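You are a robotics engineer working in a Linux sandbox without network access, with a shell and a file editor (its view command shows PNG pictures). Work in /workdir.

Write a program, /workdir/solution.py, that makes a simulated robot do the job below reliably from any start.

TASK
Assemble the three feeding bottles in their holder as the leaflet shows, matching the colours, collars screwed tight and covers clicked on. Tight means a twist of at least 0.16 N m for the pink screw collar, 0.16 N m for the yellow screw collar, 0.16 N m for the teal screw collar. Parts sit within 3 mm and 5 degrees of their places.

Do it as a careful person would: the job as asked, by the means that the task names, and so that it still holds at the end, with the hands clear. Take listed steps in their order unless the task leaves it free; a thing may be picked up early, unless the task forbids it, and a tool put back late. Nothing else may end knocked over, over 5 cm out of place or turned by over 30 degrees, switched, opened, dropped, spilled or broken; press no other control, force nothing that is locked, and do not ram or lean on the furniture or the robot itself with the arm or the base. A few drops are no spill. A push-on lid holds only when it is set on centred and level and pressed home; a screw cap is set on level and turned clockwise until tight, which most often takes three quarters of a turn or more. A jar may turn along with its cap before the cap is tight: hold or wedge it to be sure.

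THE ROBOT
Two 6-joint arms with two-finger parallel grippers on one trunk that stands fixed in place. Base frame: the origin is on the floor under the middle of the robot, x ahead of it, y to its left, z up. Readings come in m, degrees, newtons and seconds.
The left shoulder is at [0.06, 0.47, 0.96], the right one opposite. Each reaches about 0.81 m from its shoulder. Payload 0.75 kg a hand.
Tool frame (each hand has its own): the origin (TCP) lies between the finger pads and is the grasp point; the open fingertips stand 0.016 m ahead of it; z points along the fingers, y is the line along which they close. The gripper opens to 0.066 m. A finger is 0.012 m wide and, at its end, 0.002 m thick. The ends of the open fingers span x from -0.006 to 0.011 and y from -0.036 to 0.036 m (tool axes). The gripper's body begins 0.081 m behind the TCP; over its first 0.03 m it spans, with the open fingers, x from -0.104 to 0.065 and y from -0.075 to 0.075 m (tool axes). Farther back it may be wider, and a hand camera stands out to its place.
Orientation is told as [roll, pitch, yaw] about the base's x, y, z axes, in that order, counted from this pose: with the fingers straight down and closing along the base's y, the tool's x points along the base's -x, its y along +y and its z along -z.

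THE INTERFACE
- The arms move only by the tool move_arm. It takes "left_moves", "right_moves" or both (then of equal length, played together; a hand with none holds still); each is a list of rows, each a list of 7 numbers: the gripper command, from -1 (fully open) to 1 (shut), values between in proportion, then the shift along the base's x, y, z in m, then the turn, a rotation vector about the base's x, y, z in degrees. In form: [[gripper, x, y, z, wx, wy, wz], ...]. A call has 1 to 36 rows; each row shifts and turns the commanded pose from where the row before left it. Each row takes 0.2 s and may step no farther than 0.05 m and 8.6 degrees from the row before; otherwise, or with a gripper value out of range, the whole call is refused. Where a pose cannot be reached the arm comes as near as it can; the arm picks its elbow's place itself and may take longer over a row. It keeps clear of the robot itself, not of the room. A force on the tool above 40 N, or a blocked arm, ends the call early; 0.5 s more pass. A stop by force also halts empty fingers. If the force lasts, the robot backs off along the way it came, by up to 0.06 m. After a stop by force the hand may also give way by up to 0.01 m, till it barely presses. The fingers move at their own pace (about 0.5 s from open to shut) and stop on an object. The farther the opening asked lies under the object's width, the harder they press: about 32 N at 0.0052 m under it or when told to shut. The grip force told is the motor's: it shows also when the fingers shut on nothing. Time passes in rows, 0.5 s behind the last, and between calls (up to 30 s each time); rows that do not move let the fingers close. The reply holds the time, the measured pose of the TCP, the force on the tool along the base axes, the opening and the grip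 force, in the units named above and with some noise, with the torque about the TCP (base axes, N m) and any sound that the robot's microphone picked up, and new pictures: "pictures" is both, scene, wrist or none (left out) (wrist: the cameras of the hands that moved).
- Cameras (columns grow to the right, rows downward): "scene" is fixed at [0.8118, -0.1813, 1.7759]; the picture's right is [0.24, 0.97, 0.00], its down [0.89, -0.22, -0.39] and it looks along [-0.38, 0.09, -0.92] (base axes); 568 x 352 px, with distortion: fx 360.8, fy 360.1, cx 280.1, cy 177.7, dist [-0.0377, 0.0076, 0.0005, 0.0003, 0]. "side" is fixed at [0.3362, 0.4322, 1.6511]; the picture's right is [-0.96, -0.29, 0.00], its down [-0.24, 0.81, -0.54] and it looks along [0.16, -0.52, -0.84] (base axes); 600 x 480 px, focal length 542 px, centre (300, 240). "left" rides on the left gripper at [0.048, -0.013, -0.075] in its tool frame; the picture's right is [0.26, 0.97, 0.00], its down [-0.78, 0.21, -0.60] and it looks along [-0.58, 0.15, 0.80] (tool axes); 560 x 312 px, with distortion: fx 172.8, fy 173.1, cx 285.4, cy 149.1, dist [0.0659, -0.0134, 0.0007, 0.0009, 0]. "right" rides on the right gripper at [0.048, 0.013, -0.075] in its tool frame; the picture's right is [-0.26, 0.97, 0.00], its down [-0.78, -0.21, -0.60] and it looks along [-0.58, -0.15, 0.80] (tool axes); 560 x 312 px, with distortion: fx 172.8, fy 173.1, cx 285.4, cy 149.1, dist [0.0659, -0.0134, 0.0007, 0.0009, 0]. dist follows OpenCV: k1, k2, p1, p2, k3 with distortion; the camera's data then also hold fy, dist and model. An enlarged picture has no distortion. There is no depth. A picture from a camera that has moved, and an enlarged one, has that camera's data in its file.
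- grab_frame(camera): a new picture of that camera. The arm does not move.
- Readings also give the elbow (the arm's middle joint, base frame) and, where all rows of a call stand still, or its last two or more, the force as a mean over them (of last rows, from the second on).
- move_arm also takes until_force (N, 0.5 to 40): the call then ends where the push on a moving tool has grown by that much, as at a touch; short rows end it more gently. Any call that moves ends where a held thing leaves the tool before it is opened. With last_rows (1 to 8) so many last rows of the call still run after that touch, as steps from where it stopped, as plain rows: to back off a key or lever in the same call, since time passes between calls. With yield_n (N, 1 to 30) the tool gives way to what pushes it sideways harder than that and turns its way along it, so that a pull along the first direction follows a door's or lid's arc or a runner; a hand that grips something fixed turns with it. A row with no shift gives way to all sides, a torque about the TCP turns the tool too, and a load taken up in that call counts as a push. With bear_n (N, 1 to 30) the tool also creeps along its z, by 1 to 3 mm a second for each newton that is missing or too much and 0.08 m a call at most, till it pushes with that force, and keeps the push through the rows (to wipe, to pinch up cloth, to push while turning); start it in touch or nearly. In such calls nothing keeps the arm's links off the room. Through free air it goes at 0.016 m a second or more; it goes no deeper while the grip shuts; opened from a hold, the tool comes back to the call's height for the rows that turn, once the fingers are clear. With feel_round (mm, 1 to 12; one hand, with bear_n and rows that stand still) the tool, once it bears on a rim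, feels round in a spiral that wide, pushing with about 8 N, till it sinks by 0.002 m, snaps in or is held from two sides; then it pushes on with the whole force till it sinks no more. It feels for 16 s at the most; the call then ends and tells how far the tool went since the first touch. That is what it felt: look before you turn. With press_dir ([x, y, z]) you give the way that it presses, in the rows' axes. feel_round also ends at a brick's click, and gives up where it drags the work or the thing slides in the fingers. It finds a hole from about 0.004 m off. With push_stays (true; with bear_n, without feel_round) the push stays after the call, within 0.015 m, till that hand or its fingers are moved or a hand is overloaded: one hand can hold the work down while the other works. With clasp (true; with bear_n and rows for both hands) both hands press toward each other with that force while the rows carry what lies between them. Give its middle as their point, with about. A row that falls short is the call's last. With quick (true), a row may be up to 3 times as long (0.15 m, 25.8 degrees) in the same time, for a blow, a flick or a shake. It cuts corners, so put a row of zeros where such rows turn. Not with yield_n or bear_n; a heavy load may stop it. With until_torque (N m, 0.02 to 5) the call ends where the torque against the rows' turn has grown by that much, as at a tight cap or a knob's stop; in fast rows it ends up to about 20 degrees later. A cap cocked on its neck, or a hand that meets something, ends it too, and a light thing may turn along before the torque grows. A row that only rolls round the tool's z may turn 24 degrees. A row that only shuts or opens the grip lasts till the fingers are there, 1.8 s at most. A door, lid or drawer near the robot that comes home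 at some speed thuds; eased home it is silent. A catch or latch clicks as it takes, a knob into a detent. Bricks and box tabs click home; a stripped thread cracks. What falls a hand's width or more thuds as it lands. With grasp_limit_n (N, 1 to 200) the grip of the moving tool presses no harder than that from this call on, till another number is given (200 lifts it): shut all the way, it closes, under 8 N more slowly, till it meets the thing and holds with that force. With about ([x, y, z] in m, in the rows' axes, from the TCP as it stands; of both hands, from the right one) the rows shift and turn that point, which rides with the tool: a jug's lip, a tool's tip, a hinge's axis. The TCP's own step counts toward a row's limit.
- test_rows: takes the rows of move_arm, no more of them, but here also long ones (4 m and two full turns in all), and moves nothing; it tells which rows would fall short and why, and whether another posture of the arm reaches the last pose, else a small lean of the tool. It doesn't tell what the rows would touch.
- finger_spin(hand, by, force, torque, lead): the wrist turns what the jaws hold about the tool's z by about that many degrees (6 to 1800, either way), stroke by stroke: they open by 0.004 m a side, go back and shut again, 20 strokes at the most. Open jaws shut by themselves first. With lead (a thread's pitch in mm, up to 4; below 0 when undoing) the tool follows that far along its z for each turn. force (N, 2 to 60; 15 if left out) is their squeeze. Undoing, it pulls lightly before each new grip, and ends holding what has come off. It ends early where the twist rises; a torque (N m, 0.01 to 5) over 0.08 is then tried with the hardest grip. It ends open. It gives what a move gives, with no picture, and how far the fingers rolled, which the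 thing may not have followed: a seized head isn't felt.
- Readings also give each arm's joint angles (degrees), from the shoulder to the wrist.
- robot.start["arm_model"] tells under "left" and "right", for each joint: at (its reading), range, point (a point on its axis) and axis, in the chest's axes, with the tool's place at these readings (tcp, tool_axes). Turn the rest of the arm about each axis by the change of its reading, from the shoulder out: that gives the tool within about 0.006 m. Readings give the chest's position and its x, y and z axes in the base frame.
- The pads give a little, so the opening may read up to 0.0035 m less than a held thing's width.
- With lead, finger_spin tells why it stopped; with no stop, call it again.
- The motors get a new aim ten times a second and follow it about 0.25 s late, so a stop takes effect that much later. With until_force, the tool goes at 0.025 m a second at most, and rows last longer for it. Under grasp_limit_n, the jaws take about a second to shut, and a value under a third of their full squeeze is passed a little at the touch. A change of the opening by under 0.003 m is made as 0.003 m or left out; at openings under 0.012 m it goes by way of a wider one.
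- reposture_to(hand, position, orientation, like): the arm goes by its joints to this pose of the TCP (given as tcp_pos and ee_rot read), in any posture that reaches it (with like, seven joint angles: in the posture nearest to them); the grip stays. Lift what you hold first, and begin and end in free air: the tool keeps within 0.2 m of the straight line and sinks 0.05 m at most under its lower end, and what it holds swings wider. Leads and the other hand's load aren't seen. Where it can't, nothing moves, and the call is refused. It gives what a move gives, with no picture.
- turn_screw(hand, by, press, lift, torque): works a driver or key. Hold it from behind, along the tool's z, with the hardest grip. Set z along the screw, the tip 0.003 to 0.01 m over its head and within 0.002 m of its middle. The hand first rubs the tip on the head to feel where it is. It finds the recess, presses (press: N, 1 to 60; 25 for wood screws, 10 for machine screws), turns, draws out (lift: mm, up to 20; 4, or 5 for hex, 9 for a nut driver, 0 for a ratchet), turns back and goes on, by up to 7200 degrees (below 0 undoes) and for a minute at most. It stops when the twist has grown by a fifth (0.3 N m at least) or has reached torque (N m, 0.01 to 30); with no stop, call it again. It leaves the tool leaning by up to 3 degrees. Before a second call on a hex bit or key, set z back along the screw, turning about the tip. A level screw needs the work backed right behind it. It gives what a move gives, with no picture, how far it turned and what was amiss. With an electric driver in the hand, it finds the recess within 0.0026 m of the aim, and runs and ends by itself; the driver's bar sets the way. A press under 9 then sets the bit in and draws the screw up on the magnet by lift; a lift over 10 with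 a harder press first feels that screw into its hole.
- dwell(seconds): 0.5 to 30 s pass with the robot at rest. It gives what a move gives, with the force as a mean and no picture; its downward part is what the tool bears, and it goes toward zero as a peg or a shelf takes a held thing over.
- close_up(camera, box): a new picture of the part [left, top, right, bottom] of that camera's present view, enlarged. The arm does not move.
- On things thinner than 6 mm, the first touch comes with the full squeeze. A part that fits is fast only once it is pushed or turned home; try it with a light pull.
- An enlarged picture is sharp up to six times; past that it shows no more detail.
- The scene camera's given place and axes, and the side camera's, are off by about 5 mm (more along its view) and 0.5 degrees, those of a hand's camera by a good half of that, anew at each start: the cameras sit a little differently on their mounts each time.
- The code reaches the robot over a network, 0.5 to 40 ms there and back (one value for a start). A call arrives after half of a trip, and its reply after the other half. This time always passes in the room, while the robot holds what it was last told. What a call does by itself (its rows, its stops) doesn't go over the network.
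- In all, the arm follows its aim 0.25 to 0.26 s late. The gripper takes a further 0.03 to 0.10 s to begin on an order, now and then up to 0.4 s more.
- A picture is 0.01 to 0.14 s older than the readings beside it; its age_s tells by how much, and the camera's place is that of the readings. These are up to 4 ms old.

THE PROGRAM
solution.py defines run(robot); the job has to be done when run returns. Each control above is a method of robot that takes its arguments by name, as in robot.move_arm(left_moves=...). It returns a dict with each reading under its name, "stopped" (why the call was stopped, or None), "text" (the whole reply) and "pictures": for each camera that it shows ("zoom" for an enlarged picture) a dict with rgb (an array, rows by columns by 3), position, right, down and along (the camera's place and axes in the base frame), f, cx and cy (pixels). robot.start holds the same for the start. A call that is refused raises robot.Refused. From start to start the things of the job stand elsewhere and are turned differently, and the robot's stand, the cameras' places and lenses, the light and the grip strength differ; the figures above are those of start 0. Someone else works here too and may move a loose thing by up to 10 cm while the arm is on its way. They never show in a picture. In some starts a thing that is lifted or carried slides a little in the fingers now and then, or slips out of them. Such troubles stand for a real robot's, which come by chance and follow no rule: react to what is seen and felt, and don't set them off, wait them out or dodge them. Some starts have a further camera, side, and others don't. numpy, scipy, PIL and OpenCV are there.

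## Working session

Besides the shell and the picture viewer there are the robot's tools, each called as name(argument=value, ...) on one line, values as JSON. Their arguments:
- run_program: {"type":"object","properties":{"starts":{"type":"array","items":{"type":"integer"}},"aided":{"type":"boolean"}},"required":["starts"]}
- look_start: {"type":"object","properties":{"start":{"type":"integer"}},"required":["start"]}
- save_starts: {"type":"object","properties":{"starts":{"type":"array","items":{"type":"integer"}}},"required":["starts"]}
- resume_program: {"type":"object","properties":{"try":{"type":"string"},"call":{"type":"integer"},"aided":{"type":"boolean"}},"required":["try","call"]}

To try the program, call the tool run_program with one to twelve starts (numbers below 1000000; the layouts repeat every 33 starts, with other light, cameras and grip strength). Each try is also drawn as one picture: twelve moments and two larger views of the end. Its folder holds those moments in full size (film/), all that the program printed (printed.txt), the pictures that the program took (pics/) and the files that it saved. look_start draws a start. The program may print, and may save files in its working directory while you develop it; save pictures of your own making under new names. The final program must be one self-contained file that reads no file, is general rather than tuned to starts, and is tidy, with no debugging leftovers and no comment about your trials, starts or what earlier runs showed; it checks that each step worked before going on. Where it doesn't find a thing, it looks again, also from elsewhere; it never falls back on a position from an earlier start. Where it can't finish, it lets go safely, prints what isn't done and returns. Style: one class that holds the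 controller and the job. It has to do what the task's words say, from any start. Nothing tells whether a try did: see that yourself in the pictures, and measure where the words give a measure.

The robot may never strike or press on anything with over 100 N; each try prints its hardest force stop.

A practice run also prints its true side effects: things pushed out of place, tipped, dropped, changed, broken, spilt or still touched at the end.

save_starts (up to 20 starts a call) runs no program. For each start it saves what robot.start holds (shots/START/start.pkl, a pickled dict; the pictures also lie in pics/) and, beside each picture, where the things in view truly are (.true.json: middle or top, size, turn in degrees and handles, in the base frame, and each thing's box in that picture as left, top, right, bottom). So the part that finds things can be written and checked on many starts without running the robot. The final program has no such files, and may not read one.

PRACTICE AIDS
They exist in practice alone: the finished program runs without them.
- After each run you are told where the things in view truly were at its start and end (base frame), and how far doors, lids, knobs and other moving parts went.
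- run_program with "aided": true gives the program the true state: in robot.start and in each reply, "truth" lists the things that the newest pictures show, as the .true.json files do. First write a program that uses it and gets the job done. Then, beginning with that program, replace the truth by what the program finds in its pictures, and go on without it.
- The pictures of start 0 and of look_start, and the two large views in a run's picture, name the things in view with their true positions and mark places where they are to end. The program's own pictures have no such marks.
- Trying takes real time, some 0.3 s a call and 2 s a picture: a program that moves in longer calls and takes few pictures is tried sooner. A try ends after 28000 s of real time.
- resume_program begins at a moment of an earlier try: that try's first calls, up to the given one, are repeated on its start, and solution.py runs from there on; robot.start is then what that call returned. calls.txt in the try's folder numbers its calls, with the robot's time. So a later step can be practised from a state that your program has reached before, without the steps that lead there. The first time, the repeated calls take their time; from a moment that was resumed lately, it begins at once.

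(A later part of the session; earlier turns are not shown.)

```bash
cd /workdir/dev; cat src/10_geometry.py src/50_hand.py
```

```text
from functools import cache
from itertools import product
from types import SimpleNamespace as Record

import cv2
import numpy as np
from scipy.optimize import least_squares
from scipy.spatial.transform import Rotation

MM = 1e-3
DEG = np.pi / 180
UP = np.array([0.0, 0.0, 1.0])
HANDS = ("left", "right")
COLOURS = ("pink", "yellow", "teal")
STEPS = ("bottle", "tube", "teat", "collar", "cover")


# ---------------------------------------------------------------- geometry

def norm(v):
    return np.linalg.norm(v, axis=-1)


def unit(v):
    v = np.asarray(v, float)
    return v / np.maximum(norm(v), 1e-12)[..., None]


def frame(position=(0, 0, 0), rotation=np.eye(3)):
    """4 x 4 pose; both arguments may be stacks."""
    position = np.asarray(position, float)
    T = np.zeros(np.broadcast_shapes(position.shape[:-1], rotation.shape[:-2]) + (4, 4))
    T[..., :3, :3], T[..., :3, 3], T[..., 3, 3] = rotation, position, 1
    return T


def turn(axis, angle):
    """Pose turned about the x (0), y (1) or z (2) axis; the angle may be an array."""
    i, j = (axis + 1) % 3, (axis + 2) % 3
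    T = np.tile(np.eye(4), np.shape(angle) + (1, 1))
    T[..., i, i] = T[..., j, j] = np.cos(angle)
    T[..., j, i], T[..., i, j] = np.sin(angle), -np.sin(angle)
    return T


def inverse(T):
    R = np.swapaxes(T[..., :3, :3], -1, -2)
    return frame(-(R @ T[..., :3, 3:])[..., 0], R)


def apply(T, points):
    return points @ T[:3, :3].T + T[:3, 3]


def rotation(vector):
    return Rotation.from_rotvec(vector).as_matrix()


def difference(T, T0):
    """Shift and rotation vector, in world axes, that take T0 to T."""
    return np.r_[T[:3, 3] - T0[:3, 3], Rotation.from_matrix(T[:3, :3] @ T0[:3, :3].T).as_rotvec()]


def displaced(T, step):
    return frame(T[:3, 3] + step[:3], rotation(step[3:]) @ T[:3, :3])


def respun(T, like):
    """Pose T, turned about its own z to lie closest to another pose."""
    M = T[:3, :3].T @ like[:3, :3]
    return T @ turn(2, np.arctan2(M[1, 0] - M[0, 1], M[0, 0] + M[1, 1]))


def angle_between(a, b):
    return np.arccos(np.clip(unit(a) @ unit(b), -1, 1))


# ---------------------------------------------------------------- the arm

UPPER_ARM, FOREARM, HAND_LENGTH = np.array([0.06, 0.0, 0.3]), 0.3, 0.2
JOINT_STIFFNESS = np.array([65, 400, 340, 16, 55, 16])


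def forward(q):
    """Tool pose, seen from the shoulder, for joint angles q (..., 6)."""
    q = np.moveaxis(np.asarray(q), -1, 0)
    return (turn(2, q[0]) @ turn(1, q[1]) @ frame(UPPER_ARM) @ turn(1, q[2]) @ frame(UP * FOREARM)
            @ turn(2, q[3]) @ turn(1, q[4]) @ turn(2, q[5]) @ frame(UP * HAND_LENGTH))


def solve_joints(T):
    """Elbow-up joint angles for tool poses seen from the shoulder; NaN where out of reach."""
    wrist = T[..., :3, 3] - HAND_LENGTH * T[..., :3, 2]
    upper, crook = norm(UPPER_ARM), np.arctan2(UPPER_ARM[0], UPPER_ARM[2])
    cosine = (norm(wrist) ** 2 - upper ** 2 - FOREARM ** 2) / (2 * upper * FOREARM)
    bend = np.arccos(np.where(np.abs(cosine) < 1, cosine, np.nan))
    waist = np.arctan2(wrist[..., 1], wrist[..., 0])
    shoulder = (np.arctan2(norm(wrist[..., :2]), wrist[..., 2]) - crook
                - np.arctan2(FOREARM * np.sin(bend), upper + FOREARM * np.cos(bend)))
    M = turn(1, -shoulder - bend - crook) @ turn(2, -waist) @ T
    return np.stack([waist, shoulder, bend + crook, np.arctan2(M[..., 1, 2], M[..., 0, 2]),
                     np.arccos(np.clip(M[..., 2, 2], -1, 1)), np.arctan2(M[..., 2, 1], -M[..., 2, 0])], -1)


def jacobian_of(q):
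    return np.array([difference(T, forward(q)) for T in forward(q + np.eye(6) * 1e-5)]).T / 1e-5


def tool_pose(position, heading, tilt, roll=0.0):
    """Fingers down, then tilted toward the heading; at roll 0 the hand camera is underneath."""
    return frame(position) @ turn(2, heading) @ turn(1, np.pi - tilt) @ turn(2, roll)


def bend(q, force):
    """How far the soft joints must be commanded beyond posture q for the tool to exert a force."""
    return jacobian_of(q)[:3].T @ force / JOINT_STIFFNESS


def dead_band(q):
    """Half the play that friction leaves between each joint and its command."""
    return np.array([0.08, 0.58 + 1.02 * abs(np.sin(q[1] + 0.2)), 0.25, 0.12, 0.12, 0.08]) * DEG


# ---------------------------------------------------------------- the gripper and its grasps

FULL_GAP = 0.066
# Sections of a finger (mm, tool frame): z, x from and to, and y from and to beyond half the gap.
FINGER = np.array([(-70, -20, 22, 3, 25), (-35, -22, 27, 2, 25), (0, -11, 13, 0, 9), (16, -6, 6.5, 0, 2.5)])
# Boxes (mm, tool frame) round the rail, the two camera housings and the wrist.
HAND_BOXES = (((-28, -76, -112), (33, 76, -74)), ((-106, -24, -130), (-56, 24, -76)), ((38, -26, -97), (66, 26, -72)),
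              ((-56, -26, -180), (26, 26, -112)), ((-36, -36, -235), (36, 36, -180)))
# Where each kind of part is taken (mm): height on its axis, how far ahead of the TCP that lies, its width there.
GRIPS = {"bottle": ((72, 3, 50), (55, 3, 50), (72, 9, 50)), "tube": ((77.5, 9, 36.2),), "teat": ((15.5, 9.5, 30.2),),
         "collar": ((13, 10, 47.2),), "cover": ((22, 4, 45.4), (22, 9, 45.4))}
# The same for a part that lies so badly that it must first be taken somewhere else and set down in the open.
SPARE_GRIPS = {"bottle": ((16, 11, 50), (36, 11, 50), (101, 11, 37.4)), "tube": ((77.5, 12, 36.2),),
               "teat": ((1.5, 12, 36.6), (35, 12, 11.8)), "collar": ((8, 13, 47.2),),
               "cover": ((9, 12, 46), (32, 12, 45))}
GRIP_FORCES = {"bottle": 16, "tube": 14, "teat": 5, "collar": 16, "cover": 14}
# For each kind (mm): its place above the bottle's foot, and how far over that place it clears what is there,
# is lined up, is lowered to, must have got to, and is let go.
SEATS = {"bottle": (0, 40, 31, 12, 18, 1), "tube": (29.8, 90, 28, 12, 22, 22), "teat": (108.6, 26, 14, -1, 4, 4),
         "collar": (95.2, 69, 27, 5, 10, 10), "cover": (112.2, 54, 12, 0, 5, 5)}
# Close fits are hooked on aslant: the tilt (degrees) and, in mm, the bore's radius, the height of the boss
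# that goes into it, and how far beside the boss the low side of the rim comes down.
HOOKS = {"teat": (18, 13.5, 8.4, 4), "cover": (9, 20.5, 6, 3)}
# The collar's thread: how far it sinks and turns. The twist read when it is tight allows for the joints' friction.
THREAD_DEPTH, THREAD_TURN, TIGHT_TWIST = 6.5 * MM, 720 * DEG, 0.36
# Tipped this far on the edge of its foot, a bottle is wedged in its ring, more and more firmly.
WEDGE_TILTS, FOOT_RADIUS = np.array([7, 8, 9]) * DEG, 22.5 * MM
# How far each finger stands off a part: as it is taken (in the open, or where room is short), left, or turned.
OPEN_MARGIN, TIGHT_MARGIN, LEAVING_MARGIN, STROKE_MARGIN = 8 * MM, 4 * MM, 5 * MM, 4 * MM
# Grasps from this risk on are a last resort, and then the fingers may brush what is round the part by so much.
LAST_RESORT, BRUSH = 7, 3 * MM


def hand_points(gap, brush=0.0):
    """Points on the gripper's outside (tool frame), each with the room it needs and how much its room counts."""
    fingers = []
    for z in (16, 11, 5, -2, -10, -18, -26, -35, -46, -58, -70):
        x0, x1, y0, y1 = (np.interp(z, FINGER[:, 0], FINGER[:, k]) for k in range(1, 5))
        fingers += [(x, side * (y + gap / MM / 2), z) for x in np.linspace(x0, x1, 3 if z > -15 else 5)
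                    for y in (y0, y1) for side in (1, -1)]
    body = []
    for low, high in HAND_BOXES:
        grid = np.stack(np.meshgrid(*(np.linspace(a, b, int((b - a) / 17) + 2) for a, b in zip(low, high))), -1)
        body.append(grid[((grid == low) | (grid == high)).any(-1)])
    points = np.vstack([fingers, *body]) * MM
    behind = 0.016 - points[:, 2]
    return np.c_[points, np.interp(behind, (0, 0.08), (MM, 4 * MM)) - brush, np.interp(behind, (0.01, 0.04), (4, 1))]


def grasp_table(poses, width, risk=0.0, slant=0.0, suits=False):
    """Grasps: tool pose in the part's frame (but for a turn about its axis), width held, risk, slant from the top,
    and whether the grasp suits the work in the holder, where the camera must see under the part."""
    columns = dict(width=width, risk=risk, slant=slant, suits=suits)
    table = np.zeros(poses.size // 16, [("pose", float, (4, 4))] + [(name, np.asarray(column).dtype)
                                                                   for name, column in columns.items()])
    table["pose"] = poses.reshape(-1, 4, 4)
    for name, column in columns.items():
        table[name] = np.ravel(column)
    return table


def grasps_across(height, ahead, slants, skews=(0,)):
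    """Tool poses that close across a part's axis, with their slants, skews, and whether the camera is underneath."""
    slant, skew, roll = np.meshgrid(np.multiply(slants, DEG), np.multiply(skews, DEG), (0, np.pi))
    poses = frame(UP * height * MM) @ turn(0, skew) @ tool_pose((0, 0, 0), 0, slant, roll) @ frame(-UP * ahead * MM)
    return poses, slant, np.abs(skew), roll == 0


def grasps_along(height, depth, leans, skews):
    """Tool poses that pinch a tube's head from both ends, with the fingertips so far from its axis, and their skews."""
    lean, skew, roll = np.meshgrid(np.multiply(leans, DEG), np.multiply(skews, DEG), (-90 * DEG, 90 * DEG))
    ends = frame([-depth * MM, 0, height * MM]) @ turn(2, lean) @ tool_pose((0, 0, 0), 0, 90 * DEG + skew, roll)
    return ends @ frame(-UP * 0.016), np.abs(skew)


@cache
def grasps(kind):
    """All grasps of a kind of part. A tube in a tight corner may be pulled out by its stem, boss or head."""
    tables = []
    for height, ahead, width in GRIPS[kind]:
        poses, slant, _, camera_under = grasps_across(height, ahead, range(0, 181, 5))
        tables.append(grasp_table(poses, width * MM, 0.0, slant, camera_under))
    for height, ahead, width in SPARE_GRIPS[kind]:
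        poses, _, skew, _ = grasps_across(height, ahead, range(0, 181, 5), (-10, 0, 10))
        tables.append(grasp_table(poses, width * MM, np.where(skew > 0, LAST_RESORT, 3.0)))
    if kind == "tube":
        for height, ahead, risk in ((52, 11, 1), (36, 11, 1.5), (20, 11, 2), (55, 14, 2.5), (36, 14, 3)):
            poses, slant, skew, _ = grasps_across(height, ahead, range(30, 151, 10), (-25, 0, 25))
            tables.append(grasp_table(poses, 7.8 * MM, risk + 2 * np.abs(slant - 90 * DEG) + 3 * skew))
        tables.append(grasp_table(grasps_across(83, 15, range(15, 50, 10))[0], 25.6 * MM, 3.0))
        poses, skew = grasps_along(76, 7, range(-40, 41, 20), (-15, 0, 15))
        tables.append(grasp_table(poses, 23 * MM, 4 + 4 * skew))
        for height, depth, width, risk in ((76.5, 10, 21, 0), (74.5, 13.8, 9, 2)):
            poses, skew = grasps_along(height, depth, range(-42, 43, 3), range(-24, 25, 4))
            tables.append(grasp_table(poses, width * MM, LAST_RESORT + risk + 4 * skew))
        poses, slant, skew, _ = grasps_across(54, 13.5, range(40, 141, 5), range(-25, 26, 10))
        tables.append(grasp_table(poses, 7.8 * MM, LAST_RESORT + 2 * np.abs(slant - 90 * DEG) + 3 * skew))
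    return np.concatenate(tables).view(np.recarray)


def opening(width, margin):
    return min(width + 2 * margin, FULL_GAP)


def strain(q):
    """How awkward postures are: 1 or more for each joint near a limit or a singularity, infinite beyond."""
    waist, shoulder, elbow, twist, pitch, roll = np.moveaxis(q / DEG, -1, 0)
    near = np.stack([(52 - elbow) / 14, (elbow - 128) / 20, (38 - pitch) / 14, (pitch - 90) / 20, (shoulder - 52) / 14,
                     (np.abs(waist) - 90) / 20, (np.abs(twist) - 90) / 45, (np.abs(roll) - 100) / 45])
    cost = (np.maximum(near, 0) ** 2 + 6 * np.maximum(near - 1.1, 0)).sum(0) + 0.15 * (twist ** 2 + roll ** 2) / 90 ** 2
    return np.where((np.moveaxis(near, 0, -1) < (1.7, 1.15, 1.9, 1.15, 1.15, 1.15, 1.15, 1.4)).all(-1), cost, np.inf)


def tipped(foot, way, angle):
    """The foot of a bottle that is tipped sideways on its edge."""
    edge = foot[:3, 3] + FOOT_RADIUS * way
    return frame(edge, rotation(np.cross(UP, way) * angle)) @ frame(-edge) @ foot


def way_down(kind, side=None):
    """Poses of a part, from its place, on its way there. With a side, its rim dips there, is drawn against the boss
    and then levels out."""
    line_up, lowered = np.array(SEATS[kind][2:4]) * MM
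    if side is None:
        return frame(UP * np.array([[line_up], [lowered]]))
    tilt, (bore, boss, beside) = HOOKS[kind][0] * DEG, np.array(HOOKS[kind][1:]) * MM
    stages = ((tilt, beside, line_up), (tilt, beside, boss - 4.5 * MM), (tilt, -2.2 * MM, boss - 4.5 * MM),
              (0, -1.7 * MM, lowered))
    return np.array([frame(side * (bore + out) + UP * up, rotation(np.cross(UP, side) * angle)) @ frame(-side * bore)
                     for angle, out, up in stages])


def backed_off(T, distance):
    """Tool poses drawn back half along the fingers and half upward."""
    return frame(unit(UP - T[..., :3, 2]) * distance) @ T
```

```bash
cd /workdir/dev; cat src/60_job.py
```

```text
# ---------------------------------------------------------------- the controller and the job

class BottleJob:
    """Finds the parts, calibrates both arms with their cameras, and assembles the bottles step by step."""

    TABLE_HEIGHT_GUESS = 0.75
    PARKED = np.array([45, -35, 128, 0, 80, 0]) * DEG
    TURNS = turn(2, np.arange(0, 360, 7.5) * DEG)

    def __init__(self, robot):
        self.robot, self.reading = robot, robot.start
        self.arms = [self.make_arm(hand) for hand in HANDS]
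        self.fixed_cameras = [Record(name=name, lens=lens_of(picture), T=picture_pose(picture), gain=None)
                              for name, picture in robot.start["pictures"].items() if name not in HANDS]
        self.board = self.leaflet = None
        self.loose, self.failed_grasps = [], []
        self.stacks = {colour: [] for colour in COLOURS}
        self.unsure, self.clicked = set(), False
        self.MISHAPS = (RuntimeError, ValueError, robot.Refused)

    def make_arm(self, hand):
        model = self.robot.start["arm_model"][hand]
        shoulder = np.add(self.robot.start["chest position"], model["point"][1])
        picture = self.robot.start["pictures"][hand]
        arm = Record(name=hand, side=np.sign(shoulder[1]), shoulder=shoulder, lens=lens_of(picture), gain=np.ones(3),
                     errors=np.zeros(15), sightings=[], lead=np.zeros(6), gap=FULL_GAP, held=None)
        arm.mount = inverse(self.read_pose(arm)) @ picture_pose(picture)
        arm.planned = arm.reached = self.joints(arm)
        return arm

    def note(self, *words):
        pass

    # ---- where the arms are

    def read_pose(self, arm):
        turned = Rotation.from_euler("xyz", self.reading[arm.name + "_ee_rot"], degrees=True).as_matrix()
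        return frame(self.reading[arm.name + "_tcp_pos"], turned @ np.diag([-1.0, 1, -1]))

    def joints(self, arm):
        return solve_joints(frame(-arm.shoulder) @ self.read_pose(arm))

    def tool(self, arm, q=None, errors=None):
        """The tool's true pose for joint readings q (default: the present ones)."""
        errors = arm.errors if errors is None else errors
        return frame(arm.shoulder + errors[6:9]) @ forward((self.joints(arm) if q is None else q) + errors[:6])

    def joints_for(self, arm, T):
        return solve_joints(frame(-arm.shoulder - arm.errors[6:9]) @ T) - arm.errors[:6]

    def camera_mount(self, arm, errors=None):
        errors = arm.errors if errors is None else errors
        return arm.mount @ frame(errors[9:12], rotation(errors[12:]))

    def finger_gap(self, arm):
        return self.reading[arm.name + "_finger_gap"]

    # ---- motion

    def command(self, arm, rows, **options):
        self.reading = self.robot.move_arm(**{arm.name + "_moves": rows}, **options)
        self.clicked |= any(word in self.reading["text"].partition("heard:")[2] for word in ("snap", "click"))
        return self.reading["stopped"]

    def follow(self, arm, path, blind=False, lead=None):
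        """Lead the joints along a path, commanding each beyond its friction, or by a fixed lead.

        The path starts where the arm is measured to be or, if blind, where the last path ended.
        """
        last, ahead = arm.planned, arm.lead
        if not blind:
            last = self.joints(arm)
            ahead = np.clip(ahead - (last - arm.reached), -dead_band(last), dead_band(last))
        aim, rows, stopped = forward(last + ahead), [], None
        grip = float(np.clip(1 - 2 * arm.gap / FULL_GAP, -1, 1))
        for q in path:
            ahead, last = np.clip(ahead + 10 * (q - last), -dead_band(q), dead_band(q)) if lead is None else lead, q
            step = difference(forward(q + ahead), aim)
            count = int(max(norm(step[:3]) / 0.049, norm(step[3:]) / (8.5 * DEG))) + 1
            rows += [[grip, *(step[:3] / count).tolist(), *(step[3:] / count / DEG).tolist()]] * count
            aim = forward(q + ahead)
        while rows and not stopped:
            stopped, rows = self.command(arm, rows[:36]), rows[36:]
        arm.reached = self.joints(arm)
        arm.planned, arm.lead = (arm.reached, np.zeros(6)) if stopped else (last, ahead)
        if stopped:
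            raise RuntimeError(stopped)

    def move_joints(self, arm, corners, pace=1.0):
        """Go through joint-space corners, easing in and out."""
        corners = [self.joints(arm), *corners]
        path = np.vstack([np.linspace(a, b, 25) for a, b in zip(corners, corners[1:])])
        poses = forward(path)
        steps = np.array([difference(a, b) for a, b in zip(poses[1:], poses)])
        cost = np.max([norm(steps[:, :3]) / 0.042, norm(steps[:, 3:]) / (7.5 * DEG),
                       np.abs(np.diff(path, axis=0)).max(1) / (9 * DEG)], 0) / pace
        rows = np.r_[0, np.cumsum(cost + 1e-6)]
        speeds = np.r_[0.4, 0.75, np.ones(max(int(rows[-1] - 1.5), 0)), 0.7, 0.4, 0.15, 0]
        marks = np.cumsum(speeds) / speeds.sum() * rows[-1]
        self.follow(arm, np.array([np.interp(marks, rows, joint) for joint in path.T]).T)

    def move_line(self, arm, T, step=0.012):
        start = self.tool(arm)
        way = difference(T, start)
        count = int(max(norm(way[:3]) / step, norm(way[3:]) / (min(4, step / MM) * DEG))) + 1
        self.move_through(arm, [displaced(start, way * k / count) for k in range(1, count + 1)])

    def move_through(self, arm, poses, forces=np.zeros(3), **options):
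        """Lead the tool through poses while it exerts a force, or one for each pose."""
        path = self.joints_for(arm, np.array(poses))
        if np.isnan(path).any():
            raise RuntimeError("a pose is out of reach")
        forces = np.broadcast_to(forces, (len(path), 3))
        self.follow(arm, [q + bend(q, force) for q, force in zip(path, forces)], **options)

    def settle(self, arm, T, sideways=0.7 * MM, upright=3 * MM, tries=4):
        """Correct until the tool is within these distances of T, sparing the shoulder, which sticks the most."""
        for _ in range(tries):
            q, error = self.joints(arm), difference(T, self.tool(arm))
            if self.bears(arm):
                error[2] = max(error[2], 0)
            level = abs(error[2]) < upright
            if level and norm(error[:2]) < sideways and norm(error[3:]) < 1.5 * DEG:
                break
            scale = np.array([0.2 * MM, 0.2 * MM, 2 * MM, 0.7 * DEG, 0.7 * DEG, DEG])
            damping = np.diag(1 / np.array([5, 0.08 if level else 5, 5, 5, 5, 5]) / DEG)
            self.follow(arm, [q + np.linalg.lstsq(np.vstack([jacobian_of(q) / scale[:, None], damping]),
                                                  np.r_[error / scale, np.zeros(6)], rcond=None)[0]])

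    def bears(self, arm):
        """Whether the tool presses down on something, beyond what the joints' friction shows."""
        return self.reading[arm.name + "_ft_force"][2] > 7.5

    def relax(self, arm):
        """Stop pressing: bring the command back to where the arm is."""
        self.follow(arm, [self.joints(arm)], blind=True, lead=np.zeros(6))

    def lift(self, arm, height):
        """Go straight up by a height, or as far as the arm reaches."""
        options = frame(UP * np.linspace(height, 0, 9)[:, None]) @ self.tool(arm)
        usable = self.joints_for(arm, options)[:, 2] > min(self.joints(arm)[2] - DEG, 24 * DEG)
        self.move_line(arm, options[np.argmax(usable)], 0.008)

    def set_gap(self, arm, gap, **options):
        arm.gap = gap
        if self.command(arm, [[1 - 2 * gap / FULL_GAP] + [0.0] * 6], **options):
            arm.planned, arm.reached, arm.lead = self.joints(arm), self.joints(arm), np.zeros(6)

    def travel(self, arm, goal):
        """Go to a posture by the lowest way that keeps clear of everything."""
        for other in self.arms:
            if other is not arm:
                self.park(other)
        self.go_clear(arm, goal)

    def park(self, arm):
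        goal = self.PARKED * [arm.side, 1, 1, 1, 1, 1]
        if np.abs(self.joints(arm) - goal).max() > 6 * DEG:
            self.go_clear(arm, goal)

    def go_clear(self, arm, goal):
        start = self.joints(arm)
        routes = [[goal]] if self.board is None else [
            [self.raised(arm, start, up), self.raised(arm, goal, down), goal]
            for up, down in ((0, 0), (0.04, 0.04), (0.09, 0.03), (0.03, 0.09), (0.09, 0.09), (0.15, 0.08),
                             (0.08, 0.15), (0.16, 0.16), (0.24, 0.24))]
        best = (-np.inf, routes[0])
        for route in routes if self.board is not None else ():
            corners = [start, *route]
            path = np.vstack([np.linspace(a, b, int(np.abs(b - a).max() / (1.5 * DEG)) + 2)
                              for a, b in zip(corners, corners[1:])])
            poses = self.tool(arm, path)
            room = self.clearance(poses, self.moving_points(arm), cap=0.04)
            away = [norm(poses[:, :3, 3] - poses[end, :3, 3]) for end in (0, -1)]
            wanted = np.min([np.full(len(room), 0.03), room[0] - 2 * MM + 0.2 * away[0],
                             room[-1] - 2 * MM + 0.2 * away[1]], 0)
            best = max(best, ((room - wanted).min(), route), key=lambda option: option[0])
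            if best[0] >= 0:
                break
        self.move_joints(arm, best[1], 0.8 if arm.held else 1.0)

    def raised(self, arm, q, height):
        """The posture with the tool that much higher, drawn toward the shoulder if need be."""
        T = frame(UP * height) @ self.tool(arm, q)
        inward = unit((arm.shoulder - T[:3, 3] + HAND_LENGTH * T[:3, 2]) * [1, 1, 0])
        options = self.joints_for(arm, frame(inward * np.arange(0, 0.2, 0.01)[:, None]) @ T)
        usable = np.flatnonzero(options[:, 2] >= min(q[2], 50 * DEG) - DEG)
        if height == 0 or not len(usable):
            return q
        higher = options[usable[0]]
        if higher[4] < 22 * DEG or np.abs(higher - q)[3:].max() > 45 * DEG:
            higher[3:] = q[3:]
        return higher

    # ---- keeping clear

    def ring_pose(self, colour):
        return self.board @ RING_PLACES[colour]

    def placed(self):
        return [part for stack in self.stacks.values() for part in stack]

    def bodies(self, without=()):
        """Shape and pose of every ring and every part that no hand holds."""
        parts = self.loose + self.placed()
        return ([(SHAPES["ring", colour], self.ring_pose(colour)) for colour in COLOURS]
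                + [(part.shape, part.T) for part in parts if not any(part is other for other in without)])

    def moving_points(self, arm):
        points = hand_points(self.finger_gap(arm) if arm.held else arm.gap)
        points[:, 4] = 1
        return np.vstack([points, self.load_points(arm)]) if arm.held else points

    def load_points(self, arm):
        load = apply(inverse(arm.held.grasp), arm.held.shape.skin[::2])
        return np.c_[load, np.tile([0, 1], (len(load), 1))]

    def clearance(self, poses, points, bodies=None, cap=0.02):
        """For each pose, the least room that the points (with their needs and weights) have to spare."""
        world = (points[:, :3] @ np.swapaxes(poses[:, :3, :3], 1, 2) + poses[:, None, :3, 3]).reshape(-1, 3)
        local = apply(inverse(self.board), world)
        room = local[:, 2] + BOARD_THICKNESS
        low = np.flatnonzero(local[:, 2] < 2 * RACK[1][2] + cap + 0.005)
        for box in (BOARD, JIG, RACK):
            room[low] = np.minimum(room[low], box_distance(local[low], *box))
        if self.leaflet is not None:
            far = np.flatnonzero(local[:, 0] > 0.1)
            sheet = apply(inverse(self.leaflet @ turn(1, -LEAFLET_SLOPE)), world[far])
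            half = np.array([*LEAFLET_SIZE, 0.1]) / 2
            room[far] = np.minimum(room[far], box_distance(sheet, half * [1, 0, -1], half) - 0.004)
        near = np.flatnonzero(world[:, 0] < 0.25)
        for arm in self.arms:
            for middle, half in ((arm.shoulder, (0.11, 0.11, 0.05)), (arm.shoulder * [1, 0, 0.5], (0.12, 0.62, 0.37))):
                room[near] = np.minimum(room[near], box_distance(world[near], middle, half))
        low = np.flatnonzero(local[:, 2] < 0.17 + cap)
        x, y = world[low, 0].copy(), world[low, 1].copy()
        for shape, T in self.bodies() if bodies is None else bodies:
            middle = apply(T, shape.middle)
            span = shape.radius + shape.height / 2 * np.abs(T[:2, 2]) + cap + 0.005
            near = low[(np.abs(x - middle[0]) < span[0]) & (np.abs(y - middle[1]) < span[1])]
            room[near] = np.minimum(room[near], shape_distance(shape, apply(inverse(T), world[near])))
        return np.minimum(((room.reshape(len(poses), -1) - points[:, 3]) * points[:, 4]).min(1), cap)

    # ---- cameras

    def enlarged(self, camera, box):
        box = np.clip(box, 0, np.tile(camera.lens.size, 2))
        return self.robot.close_up(camera=camera.name, box=box.round(1).tolist())["pictures"]["zoom"]

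    def whole_picture(self, camera):
        return self.robot.grab_frame(camera=camera.name)["pictures"][camera.name]

    def hand_view(self, arm, points=None, margin=0.012):
        """A view from the hand's camera, enlarged round the points if any are given. It carries the tool's pose."""
        if points is None:
            picture = self.whole_picture(arm)
        else:
            camera = Record(**vars(arm.lens), T=self.tool(arm) @ self.camera_mount(arm))
            pixels = np.clip(project(camera, points), 0, camera.size)
            border = margin * camera.f[0] / max(np.median(depth(camera, points)), 0.05) + 4
            half = camera.size / 2 * np.clip(((np.ptp(pixels, axis=0) + 2 * border) / camera.size).max(), 0.22, 1)
            middle = np.clip((pixels.min(0) + pixels.max(0)) / 2, half, camera.size - half)
            picture = self.enlarged(arm, np.r_[middle - half, middle + half])
        q = solve_joints(frame(-arm.shoulder) @ picture_pose(picture) @ inverse(arm.mount))
        view = make_view(picture, arm.gain, self.tool(arm, q) @ self.camera_mount(arm))
        view.q, view.tool, view.picture, view.doubt = q, self.tool(arm, q), picture, 0.3
        return view

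    def register(self, view, spread, reaches):
        """Correct a view's camera pose on the board's edges. Returns the fit."""
        fit = align([view], board_edges, self.board, apply(inverse(self.board), view.T[:3, 3]), spread, reaches)
        fit.camera = self.board @ inverse(fit.T) @ view.T
        return fit

    def find_board(self):
        """Take the board as the measure of all things, and place the fixed cameras by it."""
        views = []
        for camera in self.fixed_cameras:
            picture = self.whole_picture(camera)
            view = make_view(picture, 1, camera.T)
            guess = rough_board(view, self.TABLE_HEIGHT_GUESS) if self.board is None else self.board
            colour = mat_colour(view, guess)
            if colour is None:
                continue
            view = make_view(picture, MAT_RGB / colour, camera.T)
            fit = align([view], board_edges, guess, np.zeros(3), [0.02, 0.02, 0.03, 0.012, 0.012, 0.05],
                        [10, 7, 5, 3, 2, 2])
            self.note("board", camera.name, fit.support, fit.count)
            if fit.support > 0.35:
                if self.board is None:
                    self.board = frame(fit.T[:3, 3]) @ turn(2, np.arctan2(fit.T[1, 0], fit.T[0, 0]))
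                view.T = camera.T = self.board @ inverse(fit.T) @ camera.T
                camera.gain = MAT_RGB / colour
                views.append(view)
        self.fixed_cameras = [camera for camera in self.fixed_cameras if camera.gain is not None]
        if not views:
            raise RuntimeError("the work board is not to be seen")
        self.leaflet = find_leaflet(views, self.board)

    def track_board(self):
        """Follow the board, and what stands in the holder, if it has been shifted."""
        camera, corners = self.fixed_cameras[0], box_corners(*BOARD)
        fit = align([make_view(self.whole_picture(camera), camera.gain, camera.T)], board_edges, self.board,
                    np.zeros(3), [0.02, 0.02, 1e-5, 1e-5, 1e-5, 0.05], [10, 7, 5, 3, 2, 2])
        self.note("track", fit.support, difference(fit.T, self.board) / np.repeat([MM, DEG], 3))
        if fit.support > 0.35 and norm(apply(fit.T, corners) - apply(self.board, corners)).max() > 3 * MM:
            for part in self.placed():
                part.T = fit.T @ inverse(self.board) @ part.T
            self.board = fit.T

    def overview(self, camera):
        """The table round the board in one sharp view, joined from enlarged pictures."""
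        lens = Record(**vars(camera.lens), T=camera.T)
        area = apply(self.board, np.moveaxis(np.mgrid[-0.21:0.38:0.02, -0.6:0.61:0.02, -0.01:0.12:0.11], 0, -1))
        pixels = project(lens, area.reshape(-1, 3))
        pixels = pixels[in_view(lens, pixels)]
        zoom = np.clip(900 * norm(camera.T[:3, 3] - self.board[:3, 3]) / lens.f[0], 1.5, 3.5)
        tile = lens.size / zoom
        low, high = pixels.min(0), np.maximum(pixels.max(0) - tile, pixels.min(0))
        pictures = []
        for corner in np.stack(np.meshgrid(*(np.linspace(a, b, int(np.ceil((b - a) / (0.94 * size))) + 1)
                                             for a, b, size in zip(low, high, tile))), -1).reshape(-1, 2):
            if ((pixels > corner + 6) & (pixels < corner + tile - 6)).all(1).any():
                pictures.append(self.enlarged(camera, np.r_[corner, corner + tile]))
        view = make_view(stitch(pictures), camera.gain, camera.T)
        fit = self.register(view, [0.004] * 3 + [0.004] * 3, [5, 3, 2, 2])
        if fit.support > 0.25:
            view.T = camera.T = fit.camera
        hide_surroundings(view, self.board, self.leaflet)
        for part in self.placed():
            hide(view, apply(part.T, part.shape.skin))
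        return view

    def still_wanted(self):
        return [(kind, None if kind in ("tube", "teat") else colour)
                for colour in COLOURS for kind in STEPS[len(self.stacks[colour]):]]

    def survey(self, sought=None):
        """Find the parts that are not yet in the holder with the fixed cameras, and a sought kind with the hands' too."""
        for arm in self.arms:
            self.park(arm)
        self.track_board()
        views = [self.overview(camera) for camera in self.fixed_cameras]
        finds = find_parts(views, self.still_wanted(), self.board)
        for arm in self.arms if sought else ():
            for lookout in ((-0.1, 0.38, 0.3, 0, 15, 0), (-0.05, 0.12, 0.3, 0, 0, 0), (0, 0.25, 0.3, 0, 0, 150)):
                if self.look_from(arm, *lookout):
                    views.append(self.overview(Record(name=arm.name, lens=arm.lens, gain=arm.gain,
                                                      T=self.tool(arm) @ self.camera_mount(arm))))
        if sought:
            finds += find_parts(views, [pair for pair in self.still_wanted() if pair[0] == sought], self.board)
        self.loose = choose(finds, self.still_wanted())
        self.note("survey", views)

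    def look_from(self, arm, x, y, z, tilt, swing, roll):
        """Go to a place over the arm's side of the board, or as near as it reaches. Returns whether it could."""
        place = apply(self.board, np.array([x, arm.side * y, z]))
        outward = (place - arm.shoulder) * [1, 1, 0]
        T = tool_pose(place, np.arctan2(outward[1], outward[0]) + arm.side * swing * DEG, tilt * DEG,
                      arm.side * roll * DEG)
        options = self.joints_for(arm, frame(-outward * np.arange(0, 0.4, 0.02)[:, None]) @ T)
        usable = np.flatnonzero(options[:, 2] > 45 * DEG)
        if len(usable):
            self.travel(arm, options[usable[0]])
        return len(usable) > 0

    # ---- calibration

    def calibrate(self, arm):
        """Learn where the arm truly is from how its camera sees the board in several postures."""
        colours = []
        for lookout in ((-0.1, 0.2, 0.24, 0, 0, 0), (-0.12, 0.08, 0.21, 10, -30, -50), (-0.12, 0.1, 0.2, 35, -25, -130),
                        (-0.15, 0.05, 0.2, 25, 0, 0), (-0.1, 0.1, 0.2, 35, 20, 40), (-0.1, 0.22, 0.22, 20, 35, 70),
                        (-0.05, 0.15, 0.21, 45, 15, 140)):
            if self.look_from(arm, *lookout):
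                view = self.hand_view(arm)
                colour = mat_colour(make_view(view.picture, 1, view.T), self.board)
                if colour is not None:
                    colours.append(colour)
                    arm.gain = MAT_RGB / np.median(colours, 0)
                    self.add_sighting(arm, view)
        if len(arm.sightings) < 4:
            raise RuntimeError(f"the {arm.name} hand's camera does not make out the board")

    def add_sighting(self, arm, seen):
        """Add a view of the board to the arm's calibration."""
        fits = []
        for nod, pan in ((0, 0), (0.05, 0), (-0.05, 0), (0, 0.05), (0, -0.05))[:1 if len(arm.sightings) > 3 else 5]:
            view = make_view(seen.picture, arm.gain, seen.T @ turn(0, nod) @ turn(1, pan))
            fits.append(self.register(view, [0.02] * 3 + [0.06] * 3, [20, 14, 10, 6, 4, 3, 2, 2]))
        fit = max(fits, key=lambda fit: fit.count)
        self.note("sighting", arm.name, fit.count, fit.support, difference(fit.camera, seen.T) / np.repeat([MM, DEG], 3))
        if fit.count < 100 or fit.support < 0.4:
            return
        covariance = np.linalg.inv(fit.information) + np.diag(np.repeat([0.8 * MM, 0.15 * DEG], 3) ** 2)
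        arm.sightings.append((seen.q, fit.camera, np.linalg.inv(np.linalg.cholesky(covariance))))
        spread = np.r_[np.array([1.5, 1.5, 1.5, 3, 3, 3]) * DEG, [0.015] * 3, [0.003] * 3, [0.35 * DEG] * 3]

        def misfit(scaled):
            errors = scaled * spread
            mount = self.camera_mount(arm, errors)
            return np.concatenate([scaled] + [weight @ difference(self.tool(arm, q, errors) @ mount, camera)
                                              for q, camera, weight in arm.sightings])

        arm.errors = least_squares(misfit, arm.errors / spread, loss="soft_l1", f_scale=2).x * spread
```

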